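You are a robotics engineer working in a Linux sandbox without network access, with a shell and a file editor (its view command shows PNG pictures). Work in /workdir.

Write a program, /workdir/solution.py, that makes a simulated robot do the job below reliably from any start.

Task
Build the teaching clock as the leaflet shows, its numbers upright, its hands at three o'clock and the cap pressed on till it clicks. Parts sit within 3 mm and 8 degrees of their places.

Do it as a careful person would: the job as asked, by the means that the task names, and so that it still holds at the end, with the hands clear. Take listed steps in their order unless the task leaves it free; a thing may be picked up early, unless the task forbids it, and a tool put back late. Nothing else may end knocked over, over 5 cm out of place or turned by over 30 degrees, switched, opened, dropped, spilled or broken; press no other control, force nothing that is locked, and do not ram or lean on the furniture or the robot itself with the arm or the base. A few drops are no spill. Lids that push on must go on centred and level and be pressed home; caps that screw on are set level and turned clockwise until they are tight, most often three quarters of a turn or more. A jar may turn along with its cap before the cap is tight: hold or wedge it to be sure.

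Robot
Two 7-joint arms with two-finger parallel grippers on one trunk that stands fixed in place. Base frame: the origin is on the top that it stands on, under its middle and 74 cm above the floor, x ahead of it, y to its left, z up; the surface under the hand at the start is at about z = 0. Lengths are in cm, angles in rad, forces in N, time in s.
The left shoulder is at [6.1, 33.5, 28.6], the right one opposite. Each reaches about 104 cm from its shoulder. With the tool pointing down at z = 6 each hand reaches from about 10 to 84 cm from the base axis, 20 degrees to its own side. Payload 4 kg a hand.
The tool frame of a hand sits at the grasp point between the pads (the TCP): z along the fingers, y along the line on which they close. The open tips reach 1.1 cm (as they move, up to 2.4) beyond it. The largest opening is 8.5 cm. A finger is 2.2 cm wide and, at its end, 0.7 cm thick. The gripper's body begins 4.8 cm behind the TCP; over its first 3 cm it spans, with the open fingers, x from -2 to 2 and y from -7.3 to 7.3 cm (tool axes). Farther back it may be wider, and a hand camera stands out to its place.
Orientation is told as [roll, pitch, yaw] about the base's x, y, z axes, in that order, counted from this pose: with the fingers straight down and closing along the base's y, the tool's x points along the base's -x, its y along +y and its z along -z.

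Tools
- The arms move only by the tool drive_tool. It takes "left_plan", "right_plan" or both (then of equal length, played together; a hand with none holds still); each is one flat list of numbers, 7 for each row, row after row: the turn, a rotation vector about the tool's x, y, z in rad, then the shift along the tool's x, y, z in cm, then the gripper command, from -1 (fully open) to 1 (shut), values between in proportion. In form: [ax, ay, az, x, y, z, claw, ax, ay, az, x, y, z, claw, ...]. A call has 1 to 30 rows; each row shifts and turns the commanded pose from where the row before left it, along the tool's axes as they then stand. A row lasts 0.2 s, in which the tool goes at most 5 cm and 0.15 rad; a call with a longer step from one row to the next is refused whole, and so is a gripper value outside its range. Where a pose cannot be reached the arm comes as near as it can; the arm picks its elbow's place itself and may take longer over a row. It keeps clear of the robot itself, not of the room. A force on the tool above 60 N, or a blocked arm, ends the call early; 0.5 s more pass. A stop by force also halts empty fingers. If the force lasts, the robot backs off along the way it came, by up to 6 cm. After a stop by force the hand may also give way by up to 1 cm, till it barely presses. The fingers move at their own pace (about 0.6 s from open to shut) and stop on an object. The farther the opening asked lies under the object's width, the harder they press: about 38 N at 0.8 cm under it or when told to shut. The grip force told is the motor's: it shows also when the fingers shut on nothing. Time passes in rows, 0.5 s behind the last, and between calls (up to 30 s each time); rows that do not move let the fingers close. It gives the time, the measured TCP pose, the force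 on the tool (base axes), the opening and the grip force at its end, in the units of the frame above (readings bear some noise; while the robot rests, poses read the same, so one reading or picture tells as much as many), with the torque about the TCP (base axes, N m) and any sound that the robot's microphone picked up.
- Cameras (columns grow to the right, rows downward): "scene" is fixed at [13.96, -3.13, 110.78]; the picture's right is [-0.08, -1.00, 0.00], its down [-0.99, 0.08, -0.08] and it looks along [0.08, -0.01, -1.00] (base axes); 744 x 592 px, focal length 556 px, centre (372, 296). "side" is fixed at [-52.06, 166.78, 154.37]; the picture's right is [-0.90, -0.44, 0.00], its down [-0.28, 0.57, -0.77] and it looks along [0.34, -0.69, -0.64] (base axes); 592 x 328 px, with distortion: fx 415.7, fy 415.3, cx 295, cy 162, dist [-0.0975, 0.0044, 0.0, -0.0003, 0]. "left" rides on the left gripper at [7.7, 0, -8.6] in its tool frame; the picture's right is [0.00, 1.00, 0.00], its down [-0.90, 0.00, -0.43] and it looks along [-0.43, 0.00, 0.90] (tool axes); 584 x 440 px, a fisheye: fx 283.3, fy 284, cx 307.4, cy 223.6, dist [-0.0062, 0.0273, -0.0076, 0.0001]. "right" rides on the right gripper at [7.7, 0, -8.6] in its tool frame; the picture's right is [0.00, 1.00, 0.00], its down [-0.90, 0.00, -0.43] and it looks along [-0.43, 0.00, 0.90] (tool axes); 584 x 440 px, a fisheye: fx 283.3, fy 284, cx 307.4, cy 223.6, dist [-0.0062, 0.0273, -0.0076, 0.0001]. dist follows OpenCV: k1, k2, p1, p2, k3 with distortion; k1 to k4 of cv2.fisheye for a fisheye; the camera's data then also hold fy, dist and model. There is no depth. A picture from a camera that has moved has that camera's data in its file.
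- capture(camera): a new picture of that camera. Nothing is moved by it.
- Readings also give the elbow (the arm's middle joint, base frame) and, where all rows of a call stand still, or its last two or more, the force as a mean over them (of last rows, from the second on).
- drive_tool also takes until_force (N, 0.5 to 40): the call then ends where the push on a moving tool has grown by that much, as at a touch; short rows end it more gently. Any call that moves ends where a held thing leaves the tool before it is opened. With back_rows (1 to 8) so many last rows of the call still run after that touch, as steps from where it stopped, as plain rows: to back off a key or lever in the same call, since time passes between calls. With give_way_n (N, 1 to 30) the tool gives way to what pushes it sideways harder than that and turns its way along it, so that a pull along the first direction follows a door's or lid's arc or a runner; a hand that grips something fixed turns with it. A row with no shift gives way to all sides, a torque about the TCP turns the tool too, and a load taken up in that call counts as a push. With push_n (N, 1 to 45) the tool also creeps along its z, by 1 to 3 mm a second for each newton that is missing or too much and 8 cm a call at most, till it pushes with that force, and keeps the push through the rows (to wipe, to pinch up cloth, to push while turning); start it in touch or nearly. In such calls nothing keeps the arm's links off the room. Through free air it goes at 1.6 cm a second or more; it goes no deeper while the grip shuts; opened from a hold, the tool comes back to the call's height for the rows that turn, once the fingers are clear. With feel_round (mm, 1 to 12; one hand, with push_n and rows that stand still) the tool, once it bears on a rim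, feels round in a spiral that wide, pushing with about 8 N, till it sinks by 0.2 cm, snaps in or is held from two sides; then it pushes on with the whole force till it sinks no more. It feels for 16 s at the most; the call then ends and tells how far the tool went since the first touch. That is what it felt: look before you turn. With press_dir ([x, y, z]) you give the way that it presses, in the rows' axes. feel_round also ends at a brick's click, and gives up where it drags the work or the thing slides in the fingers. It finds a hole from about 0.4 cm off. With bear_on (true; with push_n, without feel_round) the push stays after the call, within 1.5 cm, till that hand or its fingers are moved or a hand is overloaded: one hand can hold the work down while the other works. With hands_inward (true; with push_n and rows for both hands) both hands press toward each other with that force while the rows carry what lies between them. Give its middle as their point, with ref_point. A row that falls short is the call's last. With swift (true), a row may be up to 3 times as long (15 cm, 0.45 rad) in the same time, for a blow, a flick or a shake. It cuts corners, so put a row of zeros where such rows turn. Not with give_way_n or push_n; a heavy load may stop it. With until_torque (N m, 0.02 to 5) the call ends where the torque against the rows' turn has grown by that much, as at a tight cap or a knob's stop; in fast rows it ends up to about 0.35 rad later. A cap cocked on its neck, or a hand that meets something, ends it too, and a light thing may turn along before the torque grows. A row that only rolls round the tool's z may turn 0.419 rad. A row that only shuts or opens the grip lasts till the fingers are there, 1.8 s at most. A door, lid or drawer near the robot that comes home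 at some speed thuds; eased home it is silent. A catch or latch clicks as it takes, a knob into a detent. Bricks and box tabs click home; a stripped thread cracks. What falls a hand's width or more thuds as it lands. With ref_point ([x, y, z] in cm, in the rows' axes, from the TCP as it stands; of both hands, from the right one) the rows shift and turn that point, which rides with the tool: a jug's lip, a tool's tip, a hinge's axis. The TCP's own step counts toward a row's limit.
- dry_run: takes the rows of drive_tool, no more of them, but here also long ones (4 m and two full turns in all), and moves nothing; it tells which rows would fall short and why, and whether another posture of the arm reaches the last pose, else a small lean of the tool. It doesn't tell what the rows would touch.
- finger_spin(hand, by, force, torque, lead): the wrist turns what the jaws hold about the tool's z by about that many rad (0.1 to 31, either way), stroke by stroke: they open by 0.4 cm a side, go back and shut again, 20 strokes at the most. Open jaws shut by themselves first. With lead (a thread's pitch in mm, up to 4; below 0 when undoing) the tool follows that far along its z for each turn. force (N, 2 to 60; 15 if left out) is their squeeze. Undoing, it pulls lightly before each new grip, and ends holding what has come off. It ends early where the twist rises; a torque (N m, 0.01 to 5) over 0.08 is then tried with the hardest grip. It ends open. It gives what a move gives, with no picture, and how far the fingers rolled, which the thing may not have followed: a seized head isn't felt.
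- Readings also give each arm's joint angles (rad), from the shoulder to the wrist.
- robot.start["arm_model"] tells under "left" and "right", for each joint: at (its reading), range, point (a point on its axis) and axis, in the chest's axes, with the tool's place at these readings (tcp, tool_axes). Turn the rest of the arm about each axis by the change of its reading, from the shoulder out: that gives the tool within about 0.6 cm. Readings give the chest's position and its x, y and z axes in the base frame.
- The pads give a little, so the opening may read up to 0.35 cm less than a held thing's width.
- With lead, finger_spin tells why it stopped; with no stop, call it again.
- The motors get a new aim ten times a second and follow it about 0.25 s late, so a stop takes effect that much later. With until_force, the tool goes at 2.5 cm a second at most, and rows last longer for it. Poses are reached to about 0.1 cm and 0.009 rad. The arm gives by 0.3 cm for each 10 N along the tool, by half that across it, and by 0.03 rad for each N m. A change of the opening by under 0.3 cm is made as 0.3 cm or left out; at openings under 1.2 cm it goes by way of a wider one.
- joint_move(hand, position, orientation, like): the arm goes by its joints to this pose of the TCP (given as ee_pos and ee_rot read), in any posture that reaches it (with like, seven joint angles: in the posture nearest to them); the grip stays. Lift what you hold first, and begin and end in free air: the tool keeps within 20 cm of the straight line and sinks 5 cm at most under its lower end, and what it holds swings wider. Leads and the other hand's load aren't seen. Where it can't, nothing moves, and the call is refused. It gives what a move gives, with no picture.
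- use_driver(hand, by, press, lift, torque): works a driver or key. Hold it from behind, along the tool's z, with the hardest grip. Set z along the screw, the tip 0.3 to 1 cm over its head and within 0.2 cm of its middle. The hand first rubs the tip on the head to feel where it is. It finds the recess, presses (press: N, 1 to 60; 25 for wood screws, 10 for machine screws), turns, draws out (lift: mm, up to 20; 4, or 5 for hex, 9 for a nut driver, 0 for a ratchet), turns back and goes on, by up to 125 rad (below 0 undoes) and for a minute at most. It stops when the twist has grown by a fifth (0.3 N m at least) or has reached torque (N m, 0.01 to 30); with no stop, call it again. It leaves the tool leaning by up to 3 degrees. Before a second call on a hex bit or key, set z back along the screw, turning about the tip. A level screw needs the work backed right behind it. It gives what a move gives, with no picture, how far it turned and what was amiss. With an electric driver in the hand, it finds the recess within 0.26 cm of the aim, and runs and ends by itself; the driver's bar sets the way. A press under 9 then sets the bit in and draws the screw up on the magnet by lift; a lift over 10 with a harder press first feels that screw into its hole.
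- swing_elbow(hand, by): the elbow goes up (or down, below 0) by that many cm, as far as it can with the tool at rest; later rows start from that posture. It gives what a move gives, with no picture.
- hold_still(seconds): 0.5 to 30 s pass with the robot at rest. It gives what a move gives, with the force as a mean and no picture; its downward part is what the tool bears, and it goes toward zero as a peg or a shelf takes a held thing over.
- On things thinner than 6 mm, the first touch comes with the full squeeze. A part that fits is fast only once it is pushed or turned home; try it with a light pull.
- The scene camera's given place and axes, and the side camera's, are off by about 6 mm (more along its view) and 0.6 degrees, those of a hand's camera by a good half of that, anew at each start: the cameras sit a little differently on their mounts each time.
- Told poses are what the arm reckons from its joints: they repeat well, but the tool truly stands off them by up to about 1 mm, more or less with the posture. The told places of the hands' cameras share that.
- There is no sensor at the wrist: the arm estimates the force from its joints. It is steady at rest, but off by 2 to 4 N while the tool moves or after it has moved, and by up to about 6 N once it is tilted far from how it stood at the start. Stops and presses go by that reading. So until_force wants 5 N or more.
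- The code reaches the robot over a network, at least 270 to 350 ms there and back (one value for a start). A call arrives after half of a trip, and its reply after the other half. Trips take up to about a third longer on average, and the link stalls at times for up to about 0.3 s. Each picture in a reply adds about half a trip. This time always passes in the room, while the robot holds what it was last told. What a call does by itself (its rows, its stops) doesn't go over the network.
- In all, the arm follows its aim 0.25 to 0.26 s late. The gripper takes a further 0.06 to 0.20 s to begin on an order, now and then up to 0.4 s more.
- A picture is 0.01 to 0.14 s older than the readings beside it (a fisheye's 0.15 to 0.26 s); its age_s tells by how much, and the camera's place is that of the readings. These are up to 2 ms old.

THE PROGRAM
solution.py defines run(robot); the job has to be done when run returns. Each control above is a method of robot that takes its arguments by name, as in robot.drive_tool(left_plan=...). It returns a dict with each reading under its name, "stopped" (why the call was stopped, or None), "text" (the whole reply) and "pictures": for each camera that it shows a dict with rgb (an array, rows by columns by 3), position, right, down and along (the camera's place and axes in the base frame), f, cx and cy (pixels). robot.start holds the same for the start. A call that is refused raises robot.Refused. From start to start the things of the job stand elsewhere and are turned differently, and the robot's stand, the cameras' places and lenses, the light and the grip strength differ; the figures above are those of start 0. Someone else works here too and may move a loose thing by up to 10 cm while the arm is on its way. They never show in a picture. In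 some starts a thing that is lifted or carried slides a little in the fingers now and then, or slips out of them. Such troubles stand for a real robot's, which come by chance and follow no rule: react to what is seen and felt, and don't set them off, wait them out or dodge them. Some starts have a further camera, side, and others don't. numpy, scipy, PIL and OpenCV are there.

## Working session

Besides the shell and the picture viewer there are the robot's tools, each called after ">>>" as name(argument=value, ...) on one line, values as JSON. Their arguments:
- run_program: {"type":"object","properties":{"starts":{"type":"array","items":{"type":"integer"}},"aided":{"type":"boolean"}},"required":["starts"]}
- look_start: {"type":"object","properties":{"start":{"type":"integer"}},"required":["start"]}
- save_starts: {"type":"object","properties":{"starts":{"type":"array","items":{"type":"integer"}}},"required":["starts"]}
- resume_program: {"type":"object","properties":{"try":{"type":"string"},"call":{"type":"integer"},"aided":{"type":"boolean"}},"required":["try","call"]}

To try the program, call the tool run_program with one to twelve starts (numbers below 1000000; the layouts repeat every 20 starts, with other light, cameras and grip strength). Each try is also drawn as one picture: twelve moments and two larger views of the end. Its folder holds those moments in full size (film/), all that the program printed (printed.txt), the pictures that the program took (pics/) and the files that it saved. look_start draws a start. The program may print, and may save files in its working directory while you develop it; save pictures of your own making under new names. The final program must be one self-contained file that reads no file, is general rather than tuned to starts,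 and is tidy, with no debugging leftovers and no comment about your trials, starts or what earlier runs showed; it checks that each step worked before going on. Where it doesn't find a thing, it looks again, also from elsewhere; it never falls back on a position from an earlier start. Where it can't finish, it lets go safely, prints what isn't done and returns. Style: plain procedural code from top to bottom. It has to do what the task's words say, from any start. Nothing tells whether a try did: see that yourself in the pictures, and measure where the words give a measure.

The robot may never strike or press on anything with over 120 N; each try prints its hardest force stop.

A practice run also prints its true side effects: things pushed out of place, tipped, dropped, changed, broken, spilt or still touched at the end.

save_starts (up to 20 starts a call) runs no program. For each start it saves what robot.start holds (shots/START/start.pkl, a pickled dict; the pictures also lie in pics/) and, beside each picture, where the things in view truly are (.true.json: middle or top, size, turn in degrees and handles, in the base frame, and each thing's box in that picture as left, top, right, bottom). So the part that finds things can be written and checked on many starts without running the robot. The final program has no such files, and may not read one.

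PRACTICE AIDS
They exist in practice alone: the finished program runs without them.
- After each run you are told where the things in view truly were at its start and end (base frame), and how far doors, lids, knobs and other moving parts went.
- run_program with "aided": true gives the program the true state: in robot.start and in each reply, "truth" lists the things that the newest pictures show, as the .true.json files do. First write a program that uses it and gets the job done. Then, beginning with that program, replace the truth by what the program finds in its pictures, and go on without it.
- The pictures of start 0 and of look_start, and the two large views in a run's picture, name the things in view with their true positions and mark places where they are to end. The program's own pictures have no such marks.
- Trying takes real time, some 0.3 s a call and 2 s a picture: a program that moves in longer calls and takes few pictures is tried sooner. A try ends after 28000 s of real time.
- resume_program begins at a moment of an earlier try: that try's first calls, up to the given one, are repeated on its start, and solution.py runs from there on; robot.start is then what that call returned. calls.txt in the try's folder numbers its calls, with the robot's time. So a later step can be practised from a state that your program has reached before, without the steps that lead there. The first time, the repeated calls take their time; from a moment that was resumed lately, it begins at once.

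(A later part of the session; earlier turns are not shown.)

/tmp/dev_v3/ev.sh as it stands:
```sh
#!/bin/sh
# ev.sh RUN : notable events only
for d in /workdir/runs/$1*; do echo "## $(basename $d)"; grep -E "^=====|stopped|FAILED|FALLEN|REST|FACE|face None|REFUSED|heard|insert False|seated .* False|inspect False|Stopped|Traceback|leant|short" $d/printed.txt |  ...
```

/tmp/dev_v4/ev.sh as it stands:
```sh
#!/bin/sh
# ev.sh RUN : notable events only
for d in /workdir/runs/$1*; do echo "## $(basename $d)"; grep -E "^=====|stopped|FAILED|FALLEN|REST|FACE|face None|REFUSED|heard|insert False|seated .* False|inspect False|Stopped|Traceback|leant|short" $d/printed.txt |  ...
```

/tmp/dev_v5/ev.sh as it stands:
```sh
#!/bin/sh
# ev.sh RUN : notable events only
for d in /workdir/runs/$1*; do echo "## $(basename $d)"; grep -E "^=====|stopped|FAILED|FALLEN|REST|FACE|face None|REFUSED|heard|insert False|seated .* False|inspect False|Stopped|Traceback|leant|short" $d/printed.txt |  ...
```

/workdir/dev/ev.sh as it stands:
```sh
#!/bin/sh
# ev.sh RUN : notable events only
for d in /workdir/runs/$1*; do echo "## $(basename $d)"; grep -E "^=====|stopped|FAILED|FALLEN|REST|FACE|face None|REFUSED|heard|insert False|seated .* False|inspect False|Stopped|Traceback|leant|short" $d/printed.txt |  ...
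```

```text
truly, at the end (base frame, cm): teaching clock face middle [31.5, 11.6, 2.9], turned -88.0 degrees; oblong number block middle [22.1, 16.6, 2.2], turned -88.0 degrees; oval number block middle [37.1, 2.6, 2.2], turned -88.0 degrees; round number block middle [42.1, 11.9, 2.2], turned -89.0 degrees; pentagon number block middle [22.6, 6.0, 2.2], turned -88.0 degrees; half-round number block middle [31.3, 22.2, 2.2], turned -88.0 degrees; diamond number block middle [26.5, 2.2, 2.2], turned -88.0 degrees; hexagon number block middle [40.5, 17.2, 2.2], turned -88.0 degrees; triangle number block middle [32.4, 1.0, 2.2], turned -88.0 degrees; octagon number block middle [26.0, 20.6, 2.2], turned -89.0 degrees; square number block middle [40.8, 6.6, 2.2], turned -89.0 degrees; trapezium number block middle [20.9, 11.3, 2.2], turned -89.0 degrees; slanted number block middle [36.6, 20.9, 2.2], turned -88.0 degrees; hour hand middle [31.6, 10.3, 2.5], turned -178.0 degrees; spacer ring middle [31.5, 11.6, 3.4], turned -88.0 degrees; minute hand middle [34.1, 11.7, 4.2], turned -88.0 degrees
k 5 1.3
    fit seated_pose [ 0.01  0.03 -0.    0.04 -0.   -0.75] [1. 1.]
  seated block 6 -0.8
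    fit seated_pose [ 0.08 -0.   -0.    0.03  0.    0.04] [0.95 1.  ]
  seated block 7 0.0
    fit seated_pose [ 0.05  0.04 -0.    0.   -0.03 -0.3 ] [1. 1.]
  seated block 8 -0.3
    fit seated_pose [ 0.01 -0.05 -0.   -0.   -0.02  0.47] [0.99 1.  ]
  seated block 9 0.5
    fit seated_pose [-0.   -0.03 -0.   -0.01 -0.02 -0.05] [0.97 0.98]
  seated block 10 -0.0
    fit seated_pose [-0.01 -0.11 -0.   -0.   -0.01  0.01] [0.95 0.94]
  seated block 11 0.0
    fit seated_pose [ 0.01 -0.07  0.    0.   -0.01  0.06] [1.   0.94]
  seated block 12 0.1
    fit seated_pose [ 0.    0.05 -0.    0.    0.01  0.16] [0.99 0.5 ]
  seated hour hand 0.2
    fit seated_pose [-0.03  0.01 -0.01  0.    0.02  0.06] [0.94 0.5 ]
  seated minute hand 0.1
  inspect True
  #305 t666 joint l swing<travel<park [30.   49.96 19.96] F [-0.3 -1.4 -0.6] gap 8.51 0.0 [-1.44  0.65 -1.25  1.87  0.48  1.36  2.45]  
cpu 31.628447452

start 24: the program ran to its end; ended at 631 s after 303 calls; force stops 0; side effects: none; picture: runs/014_start24/film.png
truly, at the start (base frame, cm): teaching clock face middle [21.8, 12.0, 2.9], turned -90.0 degrees; oblong number block middle [24.0, 47.8, 1.6], turned -71.0 degrees; oval number block middle [23.9, 40.9, 1.6], turned -126.0 degrees; round number block middle [23.8, 34.0, 1.6], turned -41.0 degrees; pentagon number block middle [17.3, 47.9, 1.6], turned -106.0 degrees; half-round number block middle [17.1, 41.1, 1.6], turned -61.0 degrees; diamond number block middle [16.9, 34.2, 1.6], turned -16.0 degrees; hexagon number block middle [23.7, -10.1, 1.6], turned -118.0 degrees; triangle number block middle [23.9, -16.9, 1.6], turned -78.0 degrees; octagon number block middle [22.9, -23.9, 1.6], turned -153.0 degrees; square number block middle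 [16.8, -9.7, 1.6], turned -58.0 degrees; trapezium number block middle [16.4, -16.6, 1.6], turned -113.0 degrees; slanted number block middle [16.0, -23.5, 1.6], turned -83.0 degrees; hour hand middle [30.9, 43.9, 0.9], turned 179.0 degrees; spacer ring middle [30.7, 34.0, 0.8], turned -91.0 degrees; minute hand middle [30.1, -19.7, 0.9], turned -3.0 degrees
truly, at the end (base frame, cm): teaching clock face middle [21.8, 11.9, 2.9], turned -90.0 degrees; oblong number block middle [12.7, 17.3, 2.2], turned -89.0 degrees; oval number block middle [27.1, 2.8, 2.2], turned -91.0 degrees; round number block middle [32.4, 12.0, 2.2], turned -90.0 degrees; pentagon number block middle [12.8, 6.6, 2.2], turned -90.0 degrees; half-round number block middle [21.9, 22.6, 2.2], turned -89.0 degrees; diamond number block middle [16.4, 2.7, 2.2], turned -90.0 degrees; hexagon number block middle [30.9, 17.2, 2.2], turned -90.0 degrees; triangle number block middle [22.4, 1.3, 2.2], turned -90.0 degrees; octagon number block middle [16.5, 21.2, 2.2], turned -90.0 degrees; square number block middle [31.0, 6.6, 2.2], turned -90.0 degrees; trapezium number block middle [11.2, 11.9, 2.2], turned -90.0 degrees; slanted number block middle [27.1, 21.2, 2.2], turned -90.0 degrees; hour hand middle [21.8, 10.6, 2.5], turned 179.0 degrees; spacer ring middle [21.7, 12.0, 3.4], turned -90.0 degrees; minute hand middle [24.4, 11.9, 4.2], turned -91.0 degrees
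0
    fit seated_pose [ 0.02  0.05 -0.    0.04  0.   -0.76] [0.98 0.99]
  seated block 6 -0.8
    fit seated_pose [-0.02  0.1  -0.    0.02 -0.01  0.35] [0.99 1.  ]
  seated block 7 0.4
    fit seated_pose [-0.01  0.08 -0.    0.01 -0.02 -0.16] [0.98 0.99]
  seated block 8 -0.2
    fit seated_pose [ 0.03  0.01 -0.   -0.   -0.04  0.16] [0.97 1.  ]
  seated block 9 0.2
    fit seated_pose [-0.04 -0.01 -0.   -0.01 -0.02  0.14] [0.87 0.97]
  seated block 10 0.1
    fit seated_pose [ 0.06 -0.05 -0.    0.   -0.    0.29] [0.91 0.93]
  seated block 11 0.3
    fit seated_pose [-0.   -0.03  0.   -0.02 -0.01  0.18] [0.99 0.96]
  seated block 12 0.2
    fit seated_pose [-0.01  0.04 -0.    0.    0.01 -0.69] [0.94 0.5 ]
  seated hour hand -0.7
    fit seated_pose [ 0.    0.   -0.01  0.    0.04 -1.51] [0.92 0.5 ]
  seated minute hand -1.5
  inspect True
  #303 t630 joint l swing<travel<park [29.98 50.02 19.98] F [1.  1.8 0.3] gap 8.53 0.1 [-1.44  0.66 -1.24  1.86  0.48  1.37  2.44]  
cpu 30.454320256

start 25: the program ran to its end; ended at 655 s after 313 calls; force stops 0; side effects: none; picture: runs/014_start25/film.png
truly, at the start (base frame, cm): teaching clock face middle [26.8, 7.0, 2.9], turned -90.0 degrees; oblong number block middle [29.9, 42.1, 1.6], turned -70.0 degrees; oval number block middle [29.8, 35.2, 1.6], turned -125.0 degrees; round number block middle [29.8, 28.3, 1.6], turned -40.0 degrees; pentagon number block middle [23.2, 42.1, 1.6], turned -105.0 degrees; half-round number block middle [23.1, 35.4, 1.6], turned -60.0 degrees; diamond number block middle [22.9, 28.4, 1.6], turned -15.0 degrees; hexagon number block middle [29.5, -17.0, 1.6], turned -120.0 degrees; triangle number block middle [29.5, -23.8, 1.6], turned -80.0 degrees;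 octagon number block middle [28.3, -30.7, 1.6], turned -155.0 degrees; square number block middle [22.6, -16.4, 1.6], turned -60.0 degrees; trapezium number block middle [22.1, -23.3, 1.6], turned -115.0 degrees; slanted number block middle [21.5, -30.1, 1.6], turned -85.0 degrees; hour hand middle [36.7, 38.3, 0.9], turned 180.0 degrees; spacer ring middle [36.7, 28.4, 0.8], turned -90.0 degrees; minute hand middle [35.6, -26.8, 0.9], turned -5.0 degrees
truly, at the end (base frame, cm): teaching clock face middle [25.5, 6.5, 2.9], turned -93.0 degrees; oblong number block middle [16.6, 12.2, 2.2], turned -93.0 degrees; oval number block middle [30.4, -2.9, 2.2], turned -93.0 degrees; round number block middle [36.2, 6.0, 2.2], turned -92.0 degrees; pentagon number block middle [16.3, 1.5, 2.2], turned -93.0 degrees; half-round number block middle [26.2, 17.1, 2.2], turned -91.0 degrees; diamond number block middle [19.8, -2.5, 2.2], turned -92.0 degrees; hexagon number block middle [35.0, 11.4, 2.2], turned -92.0 degrees; triangle number block middle [25.6, -4.1, 2.2], turned -93.0 degrees; octagon number block middle [20.7, 15.9, 2.2], turned -93.0 degrees; square number block middle [34.5, 0.7, 2.2], turned -93.0 degrees; trapezium number block middle [14.9, 6.9, 2.2], turned -93.0 degrees; slanted number block middle [31.3, 15.4, 2.2], turned -92.0 degrees; hour hand middle [25.5, 5.1, 2.5], turned 177.0 degrees; spacer ring middle [25.6, 6.5, 3.4], turned -91.0 degrees; minute hand middle [28.2, 6.4, 4.2], turned -93.0 degrees
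2
    fit seated_pose [ 0.05 -0.   -0.    0.04 -0.    0.11] [0.99 1.  ]
  seated block 6 0.1
    fit seated_pose [ 0.02  0.06 -0.    0.03 -0.01  0.25] [0.95 1.  ]
  seated block 7 0.2
    fit seated_pose [-0.01  0.11 -0.    0.01 -0.03 -0.07] [0.91 0.97]
  seated block 8 -0.1
    fit seated_pose [ 0.03  0.02  0.   -0.01 -0.03  0.06] [0.99 0.99]
  seated block 9 0.1
    fit seated_pose [ 0.07 -0.05 -0.   -0.02 -0.02  1.58] [0.94 0.98]
  seated block 10 1.6
    fit seated_pose [-0.01 -0.03 -0.    0.01 -0.01  0.05] [0.99 0.94]
  seated block 11 0.0
    fit seated_pose [-0.04 -0.01  0.   -0.01 -0.02  0.38] [0.96 0.97]
  seated block 12 0.4
    fit seated_pose [ 0.05  0.04 -0.    0.    0.01  0.33] [0.92 0.5 ]
  seated hour hand 0.3
    fit seated_pose [ 0.02  0.02 -0.01  0.    0.05  0.15] [0.93 0.5 ]
  seated minute hand 0.2
  inspect True
  #313 t655 joint l swing<travel<park [29.96 50.03 19.99] F [-0.3 -2.4  1.5] gap 8.48 0.1 [-1.45  0.65 -1.24  1.87  0.48  1.36  2.46]  
cpu 30.274176572

start 26: the program ran to its end; ended at 643 s after 308 calls; force stops 0; side effects: none; picture: runs/014_start26/film.png
truly, at the start (base frame, cm): teaching clock face middle [31.8, 7.0, 2.9], turned -90.0 degrees; oblong number block middle [32.9, 43.4, 1.6], turned -70.0 degrees; oval number block middle [32.9, 36.5, 1.6], turned -125.0 degrees; round number block middle [32.9, 29.6, 1.6], turned -40.0 degrees; pentagon number block middle [26.2, 43.4, 1.6], turned -105.0 degrees; half-round number block middle [26.1, 36.6, 1.6], turned -60.0 degrees; diamond number block middle [26.0, 29.6, 1.6], turned -15.0 degrees; hexagon number block middle [33.6, -19.9, 1.6], turned -113.0 degrees; triangle number block middle [34.3, -26.6, 1.6], turned -73.0 degrees;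 octagon number block middle [34.0, -33.7, 1.6], turned -148.0 degrees; square number block middle [26.7, -20.1, 1.6], turned -53.0 degrees; trapezium number block middle [26.9, -26.9, 1.6], turned -108.0 degrees; slanted number block middle [27.1, -33.8, 1.6], turned -78.0 degrees; hour hand middle [39.8, 39.6, 0.9], turned -180.0 degrees; spacer ring middle [39.8, 29.7, 0.8], turned -90.0 degrees; minute hand middle [40.7, -28.9, 0.9], turned 2.0 degrees
truly, at the end (base frame, cm): teaching clock face middle [31.8, 7.0, 2.9], turned -90.0 degrees; oblong number block middle [22.6, 12.3, 2.2], turned -90.0 degrees; oval number block middle [37.1, -2.2, 2.2], turned -90.0 degrees; round number block middle [42.4, 7.0, 2.2], turned -90.0 degrees; pentagon number block middle [22.8, 1.7, 2.2], turned -90.0 degrees; half-round number block middle [32.0, 17.7, 2.2], turned -90.0 degrees; diamond number block middle [26.5, -2.2, 2.2], turned -90.0 degrees; hexagon number block middle [41.0, 12.3, 2.2], turned -90.0 degrees; triangle number block middle [32.4, -3.6, 2.2], turned -90.0 degrees; octagon number block middle [26.6, 16.2, 2.2], turned -90.0 degrees; square number block middle [40.9, 1.7, 2.2], turned -91.0 degrees; trapezium number block middle [21.2, 7.0, 2.2], turned -92.0 degrees; slanted number block middle [37.1, 16.1, 2.2], turned -89.0 degrees; hour hand middle [31.8, 5.7, 2.5], turned 179.0 degrees; spacer ring middle [31.8, 7.0, 3.4], turned -90.0 degrees; minute hand middle [34.5, 7.0, 4.2], turned -90.0 degrees
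 1.1
    fit seated_pose [-0.03  0.08 -0.    0.04 -0.   -1.95] [1. 1.]
  seated block 6 -2.0
    fit seated_pose [ 0.04 -0.02 -0.    0.01  0.   -0.43] [0.86 1.  ]
  seated block 7 -0.4
    fit seated_pose [ 0.05  0.07 -0.    0.02 -0.03 -0.66] [0.83 0.99]
  seated block 8 -0.7
    fit seated_pose [-0.03  0.01 -0.   -0.   -0.03 -0.57] [1. 1.]
  seated block 9 -0.6
    fit seated_pose [ 0.04 -0.03 -0.   -0.02 -0.03  0.92] [0.9  0.99]
  seated block 10 0.9
    fit seated_pose [ 0.   -0.03  0.    0.   -0.01 -0.47] [0.96 0.98]
  seated block 11 -0.5
    fit seated_pose [ 0.01 -0.04  0.   -0.   -0.01  0.1 ] [0.98 0.97]
  seated block 12 0.1
    fit seated_pose [ 0.    0.05 -0.    0.    0.01 -0.55] [0.92 0.5 ]
  seated hour hand -0.5
    fit seated_pose [ 0.02 -0.01 -0.01 -0.    0.05  0.49] [0.89 0.5 ]
  seated minute hand 0.5
  inspect True
  #308 t643 joint l swing<travel<park [29.98 50.03 20.  ] F [ 2.2 -3.9 -2.1] gap 8.48 0.1 [-1.45  0.66 -1.25  1.87  0.48  1.36  2.45]  
cpu 30.867365528

start 27: the program ran to its end; ended at 635 s after 299 calls; force stops 0; side effects: none; picture: runs/014_start27/film.png
truly, at the start (base frame, cm): teaching clock face middle [26.8, 7.0, 2.9], turned -90.0 degrees; oblong number block middle [28.2, 42.3, 1.6], turned -65.0 degrees; oval number block middle [28.8, 35.4, 1.6], turned -120.0 degrees; round number block middle [29.4, 28.5, 1.6], turned -35.0 degrees; pentagon number block middle [21.5, 41.6, 1.6], turned -100.0 degrees; half-round number block middle [22.1, 34.9, 1.6], turned -55.0 degrees; diamond number block middle [22.6, 27.9, 1.6], turned -10.0 degrees; hexagon number block middle [29.2, -14.4, 1.6], turned -119.0 degrees; triangle number block middle [29.3, -21.2, 1.6], turned -79.0 degrees;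 octagon number block middle [28.3, -28.2, 1.6], turned -154.0 degrees; square number block middle [22.3, -13.9, 1.6], turned -59.0 degrees; trapezium number block middle [21.8, -20.8, 1.6], turned -114.0 degrees; slanted number block middle [21.4, -27.7, 1.6], turned -84.0 degrees; hour hand middle [35.4, 39.1, 0.9], turned -175.0 degrees; spacer ring middle [36.3, 29.2, 0.8], turned -85.0 degrees; minute hand middle [35.5, -24.1, 0.9], turned -4.0 degrees
truly, at the end (base frame, cm): teaching clock face middle [26.8, 7.0, 2.9], turned -90.0 degrees; oblong number block middle [17.6, 12.3, 2.2], turned -90.0 degrees; oval number block middle [32.1, -2.2, 2.2], turned -90.0 degrees; round number block middle [37.4, 7.1, 2.2], turned -90.0 degrees; pentagon number block middle [17.8, 1.6, 2.2], turned -90.0 degrees; half-round number block middle [27.0, 17.7, 2.2], turned -89.0 degrees; diamond number block middle [21.4, -2.2, 2.2], turned -90.0 degrees; hexagon number block middle [36.0, 12.3, 2.2], turned -90.0 degrees; triangle number block middle [27.4, -3.6, 2.2], turned -90.0 degrees; octagon number block middle [21.5, 16.2, 2.2], turned -90.0 degrees; square number block middle [36.1, 1.7, 2.2], turned -90.0 degrees; trapezium number block middle [16.2, 6.9, 2.2], turned -90.0 degrees; slanted number block middle [32.1, 16.2, 2.2], turned -90.0 degrees; hour hand middle [26.8, 5.7, 2.5], turned 180.0 degrees; spacer ring middle [26.8, 7.0, 3.4], turned -84.0 degrees; minute hand middle [29.4, 7.0, 4.2], turned -90.0 degrees
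   fit seated_pose [ 0.01  0.06 -0.    0.03 -0.   -0.24] [1.   0.99]
  seated block 6 -0.2
    fit seated_pose [ 0.04  0.05 -0.    0.03 -0.01 -0.02] [0.98 1.  ]
  seated block 7 -0.0
    fit seated_pose [ 0.04 -0.01 -0.    0.01 -0.03  1.76] [0.84 0.99]
  seated block 8 1.8
    fit seated_pose [-0.03 -0.    0.   -0.   -0.03 -0.52] [0.95 1.  ]
  seated block 9 -0.5
    fit seated_pose [-0.01 -0.02 -0.   -0.01 -0.02  0.08] [0.97 0.99]
  seated block 10 0.1
    fit seated_pose [ 0.03 -0.03  0.    0.02 -0.   -0.12] [0.89 0.95]
  seated block 11 -0.1
    fit seated_pose [-0.07 -0.07  0.   -0.   -0.02  0.67] [0.93 0.97]
  seated block 12 0.7
    fit seated_pose [-0.01  0.04 -0.   -0.    0.01 -0.04] [0.97 0.5 ]
  seated hour hand -0.0
    fit seated_pose [-0.02  0.01 -0.01 -0.    0.04  0.16] [0.93 0.5 ]
  seated minute hand 0.2
  inspect True
  #299 t635 joint l swing<travel<park [29.94 50.02 19.98] F [-0.4 -0.7 -0.6] gap 8.52 0.1 [-1.45  0.66 -1.25  1.87  0.48  1.36  2.45]  
cpu 29.31303407

start 28: the program ran to its end; ended at 644 s after 302 calls; force stops 0; side effects: none; picture: runs/014_start28/film.png
truly, at the start (base frame, cm): teaching clock face middle [31.8, 17.0, 2.9], turned -90.0 degrees; oblong number block middle [33.0, 53.4, 1.6], turned -68.0 degrees; oval number block middle [33.2, 46.5, 1.6], turned -123.0 degrees; round number block middle [33.5, 39.7, 1.6], turned -38.0 degrees; pentagon number block middle [26.3, 53.1, 1.6], turned -103.0 degrees; half-round number block middle [26.5, 46.3, 1.6], turned -58.0 degrees; diamond number block middle [26.6, 39.4, 1.6], turned -13.0 degrees; hexagon number block middle [33.5, -3.5, 1.6], turned -115.0 degrees; triangle number block middle [34.1, -10.2, 1.6], turned -75.0 degrees;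 octagon number block middle [33.6, -17.3, 1.6], turned -150.0 degrees; square number block middle [26.6, -3.5, 1.6], turned -55.0 degrees; trapezium number block middle [26.6, -10.4, 1.6], turned -110.0 degrees; slanted number block middle [26.7, -17.3, 1.6], turned -80.0 degrees; hour hand middle [40.0, 50.0, 0.9], turned -178.0 degrees; spacer ring middle [40.4, 40.0, 0.8], turned -88.0 degrees; minute hand middle [40.4, -12.7, 0.9], turned 0.0 degrees
truly, at the end (base frame, cm): teaching clock face middle [31.8, 17.0, 2.9], turned -90.0 degrees; oblong number block middle [22.7, 22.3, 2.2], turned -90.0 degrees; oval number block middle [37.2, 7.8, 2.2], turned -90.0 degrees; round number block middle [42.4, 17.0, 2.2], turned -90.0 degrees; pentagon number block middle [22.8, 11.7, 2.2], turned -91.0 degrees; half-round number block middle [31.9, 27.6, 2.2], turned -92.0 degrees; diamond number block middle [26.5, 7.8, 2.2], turned -90.0 degrees; hexagon number block middle [41.0, 22.3, 2.2], turned -90.0 degrees; triangle number block middle [32.4, 6.4, 2.2], turned -89.0 degrees; octagon number block middle [26.5, 26.1, 2.2], turned -90.0 degrees; square number block middle [41.0, 11.7, 2.2], turned -90.0 degrees; trapezium number block middle [21.2, 17.0, 2.2], turned -91.0 degrees; slanted number block middle [37.0, 26.2, 2.2], turned -90.0 degrees; hour hand middle [31.8, 15.7, 2.5], turned -180.0 degrees; spacer ring middle [31.8, 17.0, 3.4], turned -90.0 degrees; minute hand middle [34.4, 17.1, 4.2], turned -88.0 degrees
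0
    fit seated_pose [-0.02  0.06 -0.    0.04 -0.   -0.9 ] [0.86 1.  ]
  seated block 6 -0.9
    fit seated_pose [ 0.    0.06 -0.    0.02  0.    0.23] [0.98 1.  ]
  seated block 7 0.2
    fit seated_pose [ 0.06  0.02 -0.    0.03 -0.03  0.87] [0.94 1.  ]
  seated block 8 0.9
    fit seated_pose [ 0.01 -0.01 -0.   -0.   -0.03 -1.27] [0.9 1. ]
  seated block 9 -1.3
    fit seated_pose [-0.05 -0.1  -0.    0.   -0.02  0.84] [0.99 1.  ]
  seated block 10 0.8
    fit seated_pose [ 0.04  0.02  0.   -0.01 -0.02 -0.86] [0.87 1.  ]
  seated block 11 -0.9
    fit seated_pose [-0.03  0.   -0.   -0.01 -0.01  0.13] [0.95 1.  ]
  seated block 12 0.1
    fit seated_pose [ 0.03  0.01 -0.    0.    0.01  0.09] [0.96 0.5 ]
  seated hour hand 0.1
    fit seated_pose [-0.03 -0.   -0.01 -0.    0.05  2.13] [0.93 0.5 ]
  seated minute hand 2.1
  inspect True
  #302 t644 joint l swing<travel<park [29.97 50.01 20.02] F [-1.6  1.4  0.3] gap 8.53 0.0 [-1.44  0.65 -1.24  1.87  0.48  1.37  2.45]  
cpu 30.799232661

start 29: the program ran to its end; ended at 627 s after 302 calls; force stops 0; side effects: none; picture: runs/014_start29/film.png
truly, at the start (base frame, cm): teaching clock face middle [21.8, 12.0, 2.9], turned -90.0 degrees; oblong number block middle [23.4, 47.4, 1.6], turned -68.0 degrees; oval number block middle [23.6, 40.5, 1.6], turned -123.0 degrees; round number block middle [23.8, 33.6, 1.6], turned -38.0 degrees; pentagon number block middle [16.6, 47.1, 1.6], turned -103.0 degrees; half-round number block middle [16.8, 40.3, 1.6], turned -58.0 degrees; diamond number block middle [16.9, 33.4, 1.6], turned -13.0 degrees; hexagon number block middle [23.4, -11.4, 1.6], turned -112.0 degrees; triangle number block middle [24.3, -18.1, 1.6], turned -72.0 degrees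; octagon number block middle [24.2, -25.2, 1.6], turned -147.0 degrees; square number block middle [16.5, -11.8, 1.6], turned -52.0 degrees; trapezium number block middle [16.9, -18.7, 1.6], turned -107.0 degrees; slanted number block middle [17.3, -25.5, 1.6], turned -77.0 degrees; hour hand middle [30.4, 43.9, 0.9], turned -178.0 degrees; spacer ring middle [30.7, 33.9, 0.8], turned -88.0 degrees; minute hand middle [30.8, -20.3, 0.9], turned 3.0 degrees
truly, at the end (base frame, cm): teaching clock face middle [21.7, 11.7, 2.9], turned -90.0 degrees; oblong number block middle [12.4, 17.0, 2.2], turned -90.0 degrees; oval number block middle [27.1, 2.6, 2.2], turned -90.0 degrees; round number block middle [32.3, 11.9, 2.2], turned -90.0 degrees; pentagon number block middle [12.7, 6.4, 2.2], turned -91.0 degrees; half-round number block middle [21.8, 22.3, 2.2], turned -89.0 degrees; diamond number block middle [16.5, 2.5, 2.2], turned -90.0 degrees; hexagon number block middle [30.8, 17.1, 2.2], turned -90.0 degrees; triangle number block middle [22.3, 1.1, 2.2], turned -90.0 degrees; octagon number block middle [16.4, 20.9, 2.2], turned -90.0 degrees; square number block middle [31.0, 6.5, 2.2], turned -90.0 degrees; trapezium number block middle [11.2, 11.7, 2.2], turned -90.0 degrees; slanted number block middle [26.9, 21.0, 2.2], turned -90.0 degrees; hour hand middle [21.6, 10.4, 2.5], turned 180.0 degrees; spacer ring middle [21.7, 11.8, 3.4], turned -86.0 degrees; minute hand middle [24.3, 11.8, 4.2], turned -89.0 degrees
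 -0.5
    fit seated_pose [-0.07  0.1  -0.    0.03 -0.01 -0.01] [1. 1.]
  seated block 6 -0.0
    fit seated_pose [ 0.02 -0.03 -0.    0.02 -0.01 -0.23] [0.96 1.  ]
  seated block 7 -0.2
    fit seated_pose [-0.02  0.08 -0.    0.01 -0.02 -0.17] [1. 1.]
  seated block 8 -0.2
    fit seated_pose [ 0.03  0.02 -0.   -0.   -0.04  1.77] [0.89 1.  ]
  seated block 9 1.8
    fit seated_pose [-0.04 -0.02 -0.   -0.01 -0.02 -0.08] [0.97 0.99]
  seated block 10 -0.1
    fit seated_pose [-0.02 -0.04 -0.   -0.   -0.01  0.08] [0.96 0.99]
  seated block 11 0.1
    fit seated_pose [-0.07 -0.02  0.    0.   -0.01 -0.36] [0.99 0.96]
  seated block 12 -0.4
    fit seated_pose [ 0.01 -0.04 -0.    0.    0.01 -0.58] [0.95 0.5 ]
  seated hour hand -0.6
    fit seated_pose [-0.01  0.03 -0.01  0.    0.04  0.62] [0.94 0.5 ]
  seated minute hand 0.6
  inspect True
  #302 t626 joint l swing<travel<park [29.99 50.03 20.04] F [ 2.1 -0.3 -1. ] gap 8.51 0.2 [-1.44  0.65 -1.24  1.86  0.47  1.36  2.46]  
cpu 30.60886836

start 30: the program ran to its end; ended at 629 s after 297 calls; force stops 0; side effects: none; picture: runs/014_start30/film.png
truly, at the start (base frame, cm): teaching clock face middle [26.8, 17.0, 2.9], turned -90.0 degrees; oblong number block middle [28.8, 53.7, 1.6], turned -66.0 degrees; oval number block middle [29.2, 46.8, 1.6], turned -121.0 degrees; round number block middle [29.7, 39.9, 1.6], turned -36.0 degrees; pentagon number block middle [22.1, 53.2, 1.6], turned -101.0 degrees; half-round number block middle [22.5, 46.4, 1.6], turned -56.0 degrees; diamond number block middle [22.8, 39.5, 1.6], turned -11.0 degrees; hexagon number block middle [27.9, -5.6, 1.6], turned -115.0 degrees; triangle number block middle [28.5, -12.4, 1.6], turned -75.0 degrees;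 octagon number block middle [27.9, -19.4, 1.6], turned -150.0 degrees; square number block middle [21.0, -5.6, 1.6], turned -55.0 degrees; trapezium number block middle [21.0, -12.5, 1.6], turned -110.0 degrees; slanted number block middle [21.0, -19.4, 1.6], turned -80.0 degrees; hour hand middle [35.9, 50.4, 0.9], turned -176.0 degrees; spacer ring middle [36.6, 40.4, 0.8], turned -86.0 degrees; minute hand middle [34.8, -14.8, 0.9], turned 0.0 degrees
truly, at the end (base frame, cm): teaching clock face middle [26.8, 17.0, 2.9], turned -90.0 degrees; oblong number block middle [17.7, 22.3, 2.2], turned -90.0 degrees; oval number block middle [32.2, 7.8, 2.2], turned -91.0 degrees; round number block middle [37.4, 17.0, 2.2], turned -90.0 degrees; pentagon number block middle [17.8, 11.7, 2.2], turned -90.0 degrees; half-round number block middle [27.0, 27.7, 2.2], turned -90.0 degrees; diamond number block middle [21.5, 7.9, 2.2], turned -90.0 degrees; hexagon number block middle [36.0, 22.4, 2.2], turned -90.0 degrees; triangle number block middle [27.4, 6.5, 2.2], turned -90.0 degrees; octagon number block middle [21.5, 26.1, 2.2], turned -90.0 degrees; square number block middle [36.0, 11.7, 2.2], turned -90.0 degrees; trapezium number block middle [16.2, 17.0, 2.2], turned -91.0 degrees; slanted number block middle [32.0, 26.3, 2.2], turned -90.0 degrees; hour hand middle [26.8, 15.7, 2.5], turned 180.0 degrees; spacer ring middle [26.8, 17.0, 3.4], turned -84.0 degrees; minute hand middle [29.4, 16.9, 4.2], turned -91.0 degrees
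0.6
    fit seated_pose [ 0.01  0.01 -0.    0.03 -0.   -0.96] [0.94 1.  ]
  seated block 6 -1.0
    fit seated_pose [ 0.01  0.05 -0.    0.02 -0.01 -0.7 ] [0.98 1.  ]
  seated block 7 -0.7
    fit seated_pose [ 0.07  0.02 -0.    0.02 -0.02  0.31] [1. 1.]
  seated block 8 0.3
    fit seated_pose [-0.03  0.01  0.   -0.   -0.03 -0.97] [0.87 1.  ]
  seated block 9 -1.0
    fit seated_pose [-0.07 -0.09 -0.    0.   -0.03  0.61] [0.99 0.98]
  seated block 10 0.6
    fit seated_pose [-0.08 -0.02 -0.   -0.02 -0.02 -0.03] [0.99 0.98]
  seated block 11 -0.0
    fit seated_pose [ 0.04 -0.04  0.    0.   -0.01  0.09] [0.96 0.96]
  seated block 12 0.1
    fit seated_pose [-0.03  0.   -0.    0.    0.01 -0.1 ] [0.97 0.5 ]
  seated hour hand -0.1
    fit seated_pose [-0.01 -0.04 -0.01  0.    0.03 -0.64] [0.97 0.5 ]
  seated minute hand -0.6
  inspect True
  #297 t629 joint l swing<travel<park [29.97 50.03 19.96] F [0.8 1.7 3. ] gap 8.52 0.1 [-1.44  0.66 -1.24  1.87  0.48  1.37  2.45]  
cpu 27.950480965

start 31: the program ran to its end; ended at 655 s after 332 calls; force stops 0; side effects: none; picture: runs/014_start31/film.png
truly, at the start (base frame, cm): teaching clock face middle [22.0, 6.8, 2.9], turned -90.0 degrees; oblong number block middle [23.4, 43.8, 1.6], turned -68.0 degrees; oval number block middle [23.7, 36.9, 1.6], turned -123.0 degrees; round number block middle [23.9, 30.0, 1.6], turned -38.0 degrees; pentagon number block middle [16.7, 43.5, 1.6], turned -103.0 degrees; half-round number block middle [16.9, 36.7, 1.6], turned -58.0 degrees; diamond number block middle [17.0, 29.7, 1.6], turned -13.0 degrees; hexagon number block middle [23.8, -15.9, 1.6], turned -113.0 degrees; triangle number block middle [24.6, -22.7, 1.6], turned -73.0 degrees;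 octagon number block middle [24.2, -29.7, 1.6], turned -148.0 degrees; square number block middle [16.9, -16.2, 1.6], turned -53.0 degrees; trapezium number block middle [17.1, -23.1, 1.6], turned -108.0 degrees; slanted number block middle [17.3, -30.0, 1.6], turned -78.0 degrees; hour hand middle [30.4, 40.3, 0.9], turned -178.0 degrees; spacer ring middle [30.8, 30.3, 0.8], turned -88.0 degrees; minute hand middle [31.0, -25.0, 0.9], turned 2.0 degrees
truly, at the end (base frame, cm): teaching clock face middle [22.0, 6.8, 2.9], turned -90.0 degrees; oblong number block middle [12.8, 12.1, 2.2], turned -90.0 degrees; oval number block middle [27.3, -2.4, 2.2], turned -91.0 degrees; round number block middle [32.6, 6.7, 2.2], turned -91.0 degrees; pentagon number block middle [13.0, 1.5, 2.2], turned -91.0 degrees; half-round number block middle [22.1, 17.4, 2.2], turned -90.0 degrees; diamond number block middle [16.7, -2.5, 2.2], turned -90.0 degrees; hexagon number block middle [31.1, 12.1, 2.2], turned -90.0 degrees; triangle number block middle [22.6, -3.9, 2.2], turned -90.0 degrees; octagon number block middle [16.7, 16.0, 2.2], turned -90.0 degrees; square number block middle [31.1, 1.4, 2.2], turned -90.0 degrees; trapezium number block middle [11.3, 6.8, 2.2], turned -90.0 degrees; slanted number block middle [27.3, 16.0, 2.2], turned -90.0 degrees; hour hand middle [22.0, 5.4, 2.5], turned -179.0 degrees; spacer ring middle [22.0, 6.7, 3.4], turned -93.0 degrees; minute hand middle [24.6, 6.8, 4.2], turned -90.0 degrees

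    fit seated_pose [-0.03  0.03 -0.    0.04 -0.   -0.54] [0.99 1.  ]
  seated block 6 -0.5
    fit seated_pose [-0.    0.01 -0.    0.03 -0.01 -0.01] [0.94 1.  ]
  seated block 7 -0.0
    fit seated_pose [ 0.01  0.04 -0.    0.02 -0.03 -0.04] [0.97 1.  ]
  seated block 8 -0.0
    fit seated_pose [ 0.03 -0.01  0.   -0.   -0.03 -0.97] [1. 1.]
  seated block 9 -1.0
    fit seated_pose [-0.06 -0.03 -0.   -0.01 -0.02  0.82] [0.98 0.99]
  seated block 10 0.8
    fit seated_pose [-0.03 -0.05  0.    0.   -0.   -0.48] [1.   0.97]
  seated block 11 -0.5
    fit seated_pose [ 0.03 -0.02  0.   -0.01 -0.01 -0.61] [0.96 0.98]
  seated block 12 -0.6
    fit seated_pose [ 0.02 -0.   -0.   -0.    0.01  1.41] [0.96 0.5 ]
  seated hour hand 1.4
    fit seated_pose [-0.03  0.02 -0.01  0.    0.05  0.44] [0.94 0.5 ]
  seated minute hand 0.4
  inspect True
  #332 t655 joint l swing<travel<park [30.04 50.06 20.05] F [-2.4 -0.2  1.4] gap 8.53 0.0 [-1.44  0.65 -1.24  1.86  0.48  1.37  2.46]  
cpu 31.670096899
```

```bash
cd /workdir; dev/ev.sh 014 140 | grep -v "^FACE" | head -150
```

```text
## 014_start20
===== block 6
 #132 t268 drive r lower_in<insert [16.19 7.61 5.86] F [-0.5 -1.9 -1.6] gap 2.6 37.9 FORCE 
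===== block 10
 #193 t387 drive r lower_in<insert [32.51 16.11 5.43] F [-0.6 -0.1 -0.5] gap 2.94 38.0 FORCE 
 #194 t389 drive r lower_in<insert [32.51 16.11 5.43] F [-0.7 -0.5 -0.6] gap 2.94 37.8 FORCE 
 #195 t393 drive r feel_in<lower_in<insert [32.6 16.06 4.63] F [-1.1 -0.9 -0.7] gap 2.94 37.9 SANK {'went': [0.07, -0.06, -0.81]}
===== minute hand
 #269 t545 drive r lower_in<insert [26.55 7.08 8.19] F [ 0. -0.3 0. ] gap 3.6 37.6 FORCE 
 #270 t547 drive r lower_in<insert [26.55 7.09 8.19] F [ 0. -0.2 0. ] gap 3.6 38.0 FORCE 
 #271 t550 drive r feel_in<lower_in<insert [26.5 7.09 6.48] F [-1. -0.6 0.7] gap 3.6 37.6 SANK {'went': [-0.06, -0.01, -1.71]}
===== cap
 #290 t601 drive r lower_in<insert [27.13 7.21 8.45] F [-1.1 -0.8 0.6] gap 2.57 37.7 FORCE 
 #291 t603 drive r lower_in<insert [27.13 7.17 8.45] F [-1.1 -1.1 1.3] gap 2.57 38.1 FORCE 
 #292 t606 drive r feel_in<lower_in<insert [27.12 7.21 7.29] F [-0.4 -0.6 0.9] gap 2.57 37.7 SANK {'went': [-0.01, -0.01, -1.11], 'heard': '
## 014_start21
===== block 8
 #162 t325 drive r lower_in<insert [21.91 16.61 5.33] F [ 0.3 -1.7 0.1] gap 3.43 39.7 FORCE 
===== block 10
 pick FAILED
 pick FAILED
===== cap
 #298 t614 drive r feel_in<lower_in<insert [27.13 7.26 7.79] F [0.2 0. 0.4] gap 2.57 40.3 SANK {'went': [-0.04, 0.03, -0.12], 'heard': 'snap
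## 014_start22
===== block 2
 #81 t174 drive l lower_in<insert [37.17 3.29 5.41] F [-2.4 -0.2 0.3] gap 2.55 33.1 FORCE 
===== minute hand
 #275 t553 drive r lower_in<insert [31.55 12.07 8.16] F [ 1.6 0.6 -0.1] gap 3.6 33.8 FORCE 
 #276 t555 drive r lower_in<insert [31.56 12.07 8.17] F [ 1.8 0.8 -0.1] gap 3.6 33.4 FORCE 
 #277 t559 drive r feel_in<lower_in<insert [31.53 12.03 6.45] F [-0.1 0.4 -0.7] gap 3.6 33.0 SANK {'went': [-0.04, -0.08, -1.7]}
===== cap
 #296 t608 drive r lower_in<insert [32.04 12.22 8.4 ] F [ 0. -0.8 -2. ] gap 2.55 33.4 FORCE 
 #297 t610 drive r lower_in<insert [32.04 12.21 8.39] F [ 0.1 -0.6 -1.9] gap 2.55 33.5 FORCE 
 #298 t613 drive r feel_in<lower_in<insert [32.08 12.19 7.28] F [ 1.3 -1.8 -0.4] gap 2.55 33.7 SANK {'went': [0.04, -0.03, -1.09], 'heard': 
## 014_start23
===== block 12
 pick FAILED
===== cap
 #297 t644 drive r feel_in<lower_in<insert [31.81 11.73 7.54] F [ 1.3 1.8 -0.9] gap 2.56 28.7 SANK {'went': [-0.31, -0.44, -0.32], 'heard': 
## 014_start24
===== cap
 #294 t609 drive r feel_in<lower_in<insert [21.95 12.03 7.28] F [-0.7 1.8 -1.2] gap 2.57 27.4 SANK {'went': [-0.13, -0.18, -0.6], 'heard': '
## 014_start25
===== block 2
 #73 t148 drive l lower_in<insert [32.12 -1.68 5.44] F [-1.4 -0.3 1.5] gap 2.56 35.3 FORCE 
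 #74 t150 drive l lower_in<insert [32.14 -1.7 5.47] F [-1.6 -0.5 1. ] gap 2.56 35.9 FORCE 
 #75 t155 drive l feel_in<lower_in<insert [32.09 -1.54 4.62] F [-1.2 1.1 3.5] gap 2.56 36.1 SANK {'went': [-0.05, 0.14, -0.83]}
===== block 6
 #134 t269 drive r lower_in<insert [16.18 7.57 5.43] F [1.3 0.9 1.5] gap 2.6 35.6 FORCE 
 #135 t270 drive r lower_in<insert [16.17 7.58 5.43] F [1.5 0.4 0.7] gap 2.6 36.2 FORCE 
 seated block 6 False
 seated block 6 False
 pick FAILED
===== spacer ring
 #266 t528 drive l lower_in<insert [25.88 6.66 8.15] F [-1.3 -0.9 2.3] gap 3.2 35.7 FORCE 
 #267 t530 drive l lower_in<insert [25.9 6.64 8.16] F [-2.1 -1.4 2.9] gap 3.2 35.4 FORCE 
 #268 t534 drive l feel_in<lower_in<insert [25.89 6.68 5.69] F [-0.6 -0.9 2.1] gap 3.2 36.0 SANK {'went': [-0.02, 0.05, -2.49]}
===== minute hand
 #283 t570 drive r lower_in<insert [25.71 6.54 8.12] F [1. 0.4 1.1] gap 3.6 35.4 FORCE 
 #284 t572 drive r lower_in<insert [25.72 6.56 8.14] F [1.1 0.6 1.3] gap 3.6 35.6 FORCE 
 #285 t576 drive r feel_in<lower_in<insert [25.77 6.49 6.46] F [1. 1.5 0.1] gap 3.6 35.2 SANK {'went': [0.05, -0.04, -1.68]}
===== cap
 #305 t634 drive r feel_in<lower_in<insert [25.71 6.62 7.75] F [-0.1 1. 0.6] gap 2.6 35.9 SANK {'went': [-0.46, 0.04, -0.13], 'heard': 'snap
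## 014_start26
===== block 2
 #73 t152 drive l lower_in<insert [37.17 -1.63 5.44] F [-0.2 -2.3 -3.2] gap 2.56 31.0 FORCE 
===== block 4
 pick FAILED
 pick FAILED
===== cap
 #298 t616 drive r lower_in<insert [32.16 7.15 8.39] F [ 0.2 -0.5 2.5] gap 2.56 30.1 FORCE 
 #299 t618 drive r lower_in<insert [32.18 7.15 8.37] F [ 0.7 -0.5 2. ] gap 2.56 30.8 FORCE 
 #300 t621 drive r feel_in<lower_in<insert [32.16 7.19 7.31] F [-0.8 -1.3 3.1] gap 2.56 30.8 SANK {'went': [-0.01, 0.02, -1.03], 'heard': 's
## 014_start27
===== block 2
 #75 t159 drive l lower_in<insert [32.11 -1.58 5.39] F [-0.2 0.6 0.4] gap 2.56 22.9 FORCE 
===== block 5
 #120 t247 drive l lower_in<insert [18.44 1.66 5.35] F [-3.2 -0.1 -2.2] gap 3.52 22.9 FORCE 
 #121 t250 drive l lower_in<insert [18.42 1.6 4.52] F [-1.9 0.7 1.5] gap 3.52 22.8 FORCE 
===== minute hand
 #270 t552 drive r lower_in<insert [26.47 6.98 8.11] F [-0.7 0. 2. ] gap 3.6 22.7 FORCE 
===== cap
 #291 t613 drive r feel_in<lower_in<insert [27.05 7.13 7.21] F [ 0. -0.4 2.1] gap 2.56 22.9 SANK {'went': [0.05, 0.01, -0.65], 'heard': 'sna
## 014_start28
===== block 5
 pick FAILED
===== cap
 #294 t624 drive r feel_in<lower_in<insert [32.03 17.16 7.22] F [-1.4 1.9 1.7] gap 2.55 22.1 SANK {'went': [0.04, 0.01, -0.68], 'heard': 'sn
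## 014_start29
===== block 5
 #119 t237 drive l lower_in<insert [13.73 6.52 5.29] F [ 1.4 -2.6 1.3] gap 3.52 23.5 FORCE 
===== block 8
 #163 t316 drive r lower_in<insert [16.84 21.56 5.33] F [-0.3 -0.7 0.6] gap 3.46 23.3 FORCE 
 #164 t318 drive r lower_in<insert [16.87 21.6 5.38] F [-0.8 -0.5 0.7] gap 3.46 23.8 FORCE 
 #165 t321 drive r feel_in<lower_in<insert [16.89 21.6 4.56] F [-1.8 -1.6 2.3] gap 3.46 23.6 SANK {'went': [0.03, 0.01, -0.81]}
===== block 9
 #179 t346 drive r lower_in<insert [21.94 22.33 5.36] F [ 0.5 -0.3 1.2] gap 2.69 23.3 FORCE 
===== cap
 #293 t604 drive r feel_in<lower_in<insert [21.83 11.86 7.26] F [ 0.3 -0.4 2. ] gap 2.56 23.9 SANK {'went': [-0.13, -0.32, -0.64], 'heard': 
## 014_start30
===== minute hand
 #266 t547 drive r lower_in<insert [26.58 17.08 8.15] F [-0.5 0.1 1.9] gap 3.6 30.4 FORCE 
===== cap
 #288 t607 drive r feel_in<lower_in<insert [27.07 17.18 7.33] F [-1.5 0.9 3.8] gap 2.57 31.0 SANK {'went': [-0.01, -0.02, -0.59], 'heard': '
## 014_start31
===== block 8
 #165 t315 drive r transport<build [16.94 16.49 7.6 ] F [ 0.4 0.3 -0.7] gap 0.0 22.4 the held thing left the tool 
 seated block 8 False
 seated block 8 False
===== block 10
 #212 t400 drive r lower_in<insert [28.2 15.67 5.47] F [-0.6 -0.5 1.2] gap 2.96 28.4 FORCE 
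 #213 t402 drive r lower_in<insert [28.17 15.65 5.45] F [-0.7 -0.2 1.6] gap 2.96 27.6 FORCE 
 #214 t405 drive r feel_in<lower_in<insert [28.09 15.7 4.61] F [ 0.7 -0.9 1.2] gap 2.96 27.8 SANK {'went': [-0.07, 0.03, -0.81]}
===== block 12
 #244 t459 drive l lower_in<insert [32.93 6.35 5.32] F [-0.8 1.4 1.1] gap 3.43 28.1 FORCE 
===== cap
 #324 t634 drive r feel_in<lower_in<insert [22.09 6.89 7.27] F [-1. -0.5 1.9] gap 2.55 28.1 SANK {'went': [-0.05, -0.05, -0.6], 'heard': 'sn
```

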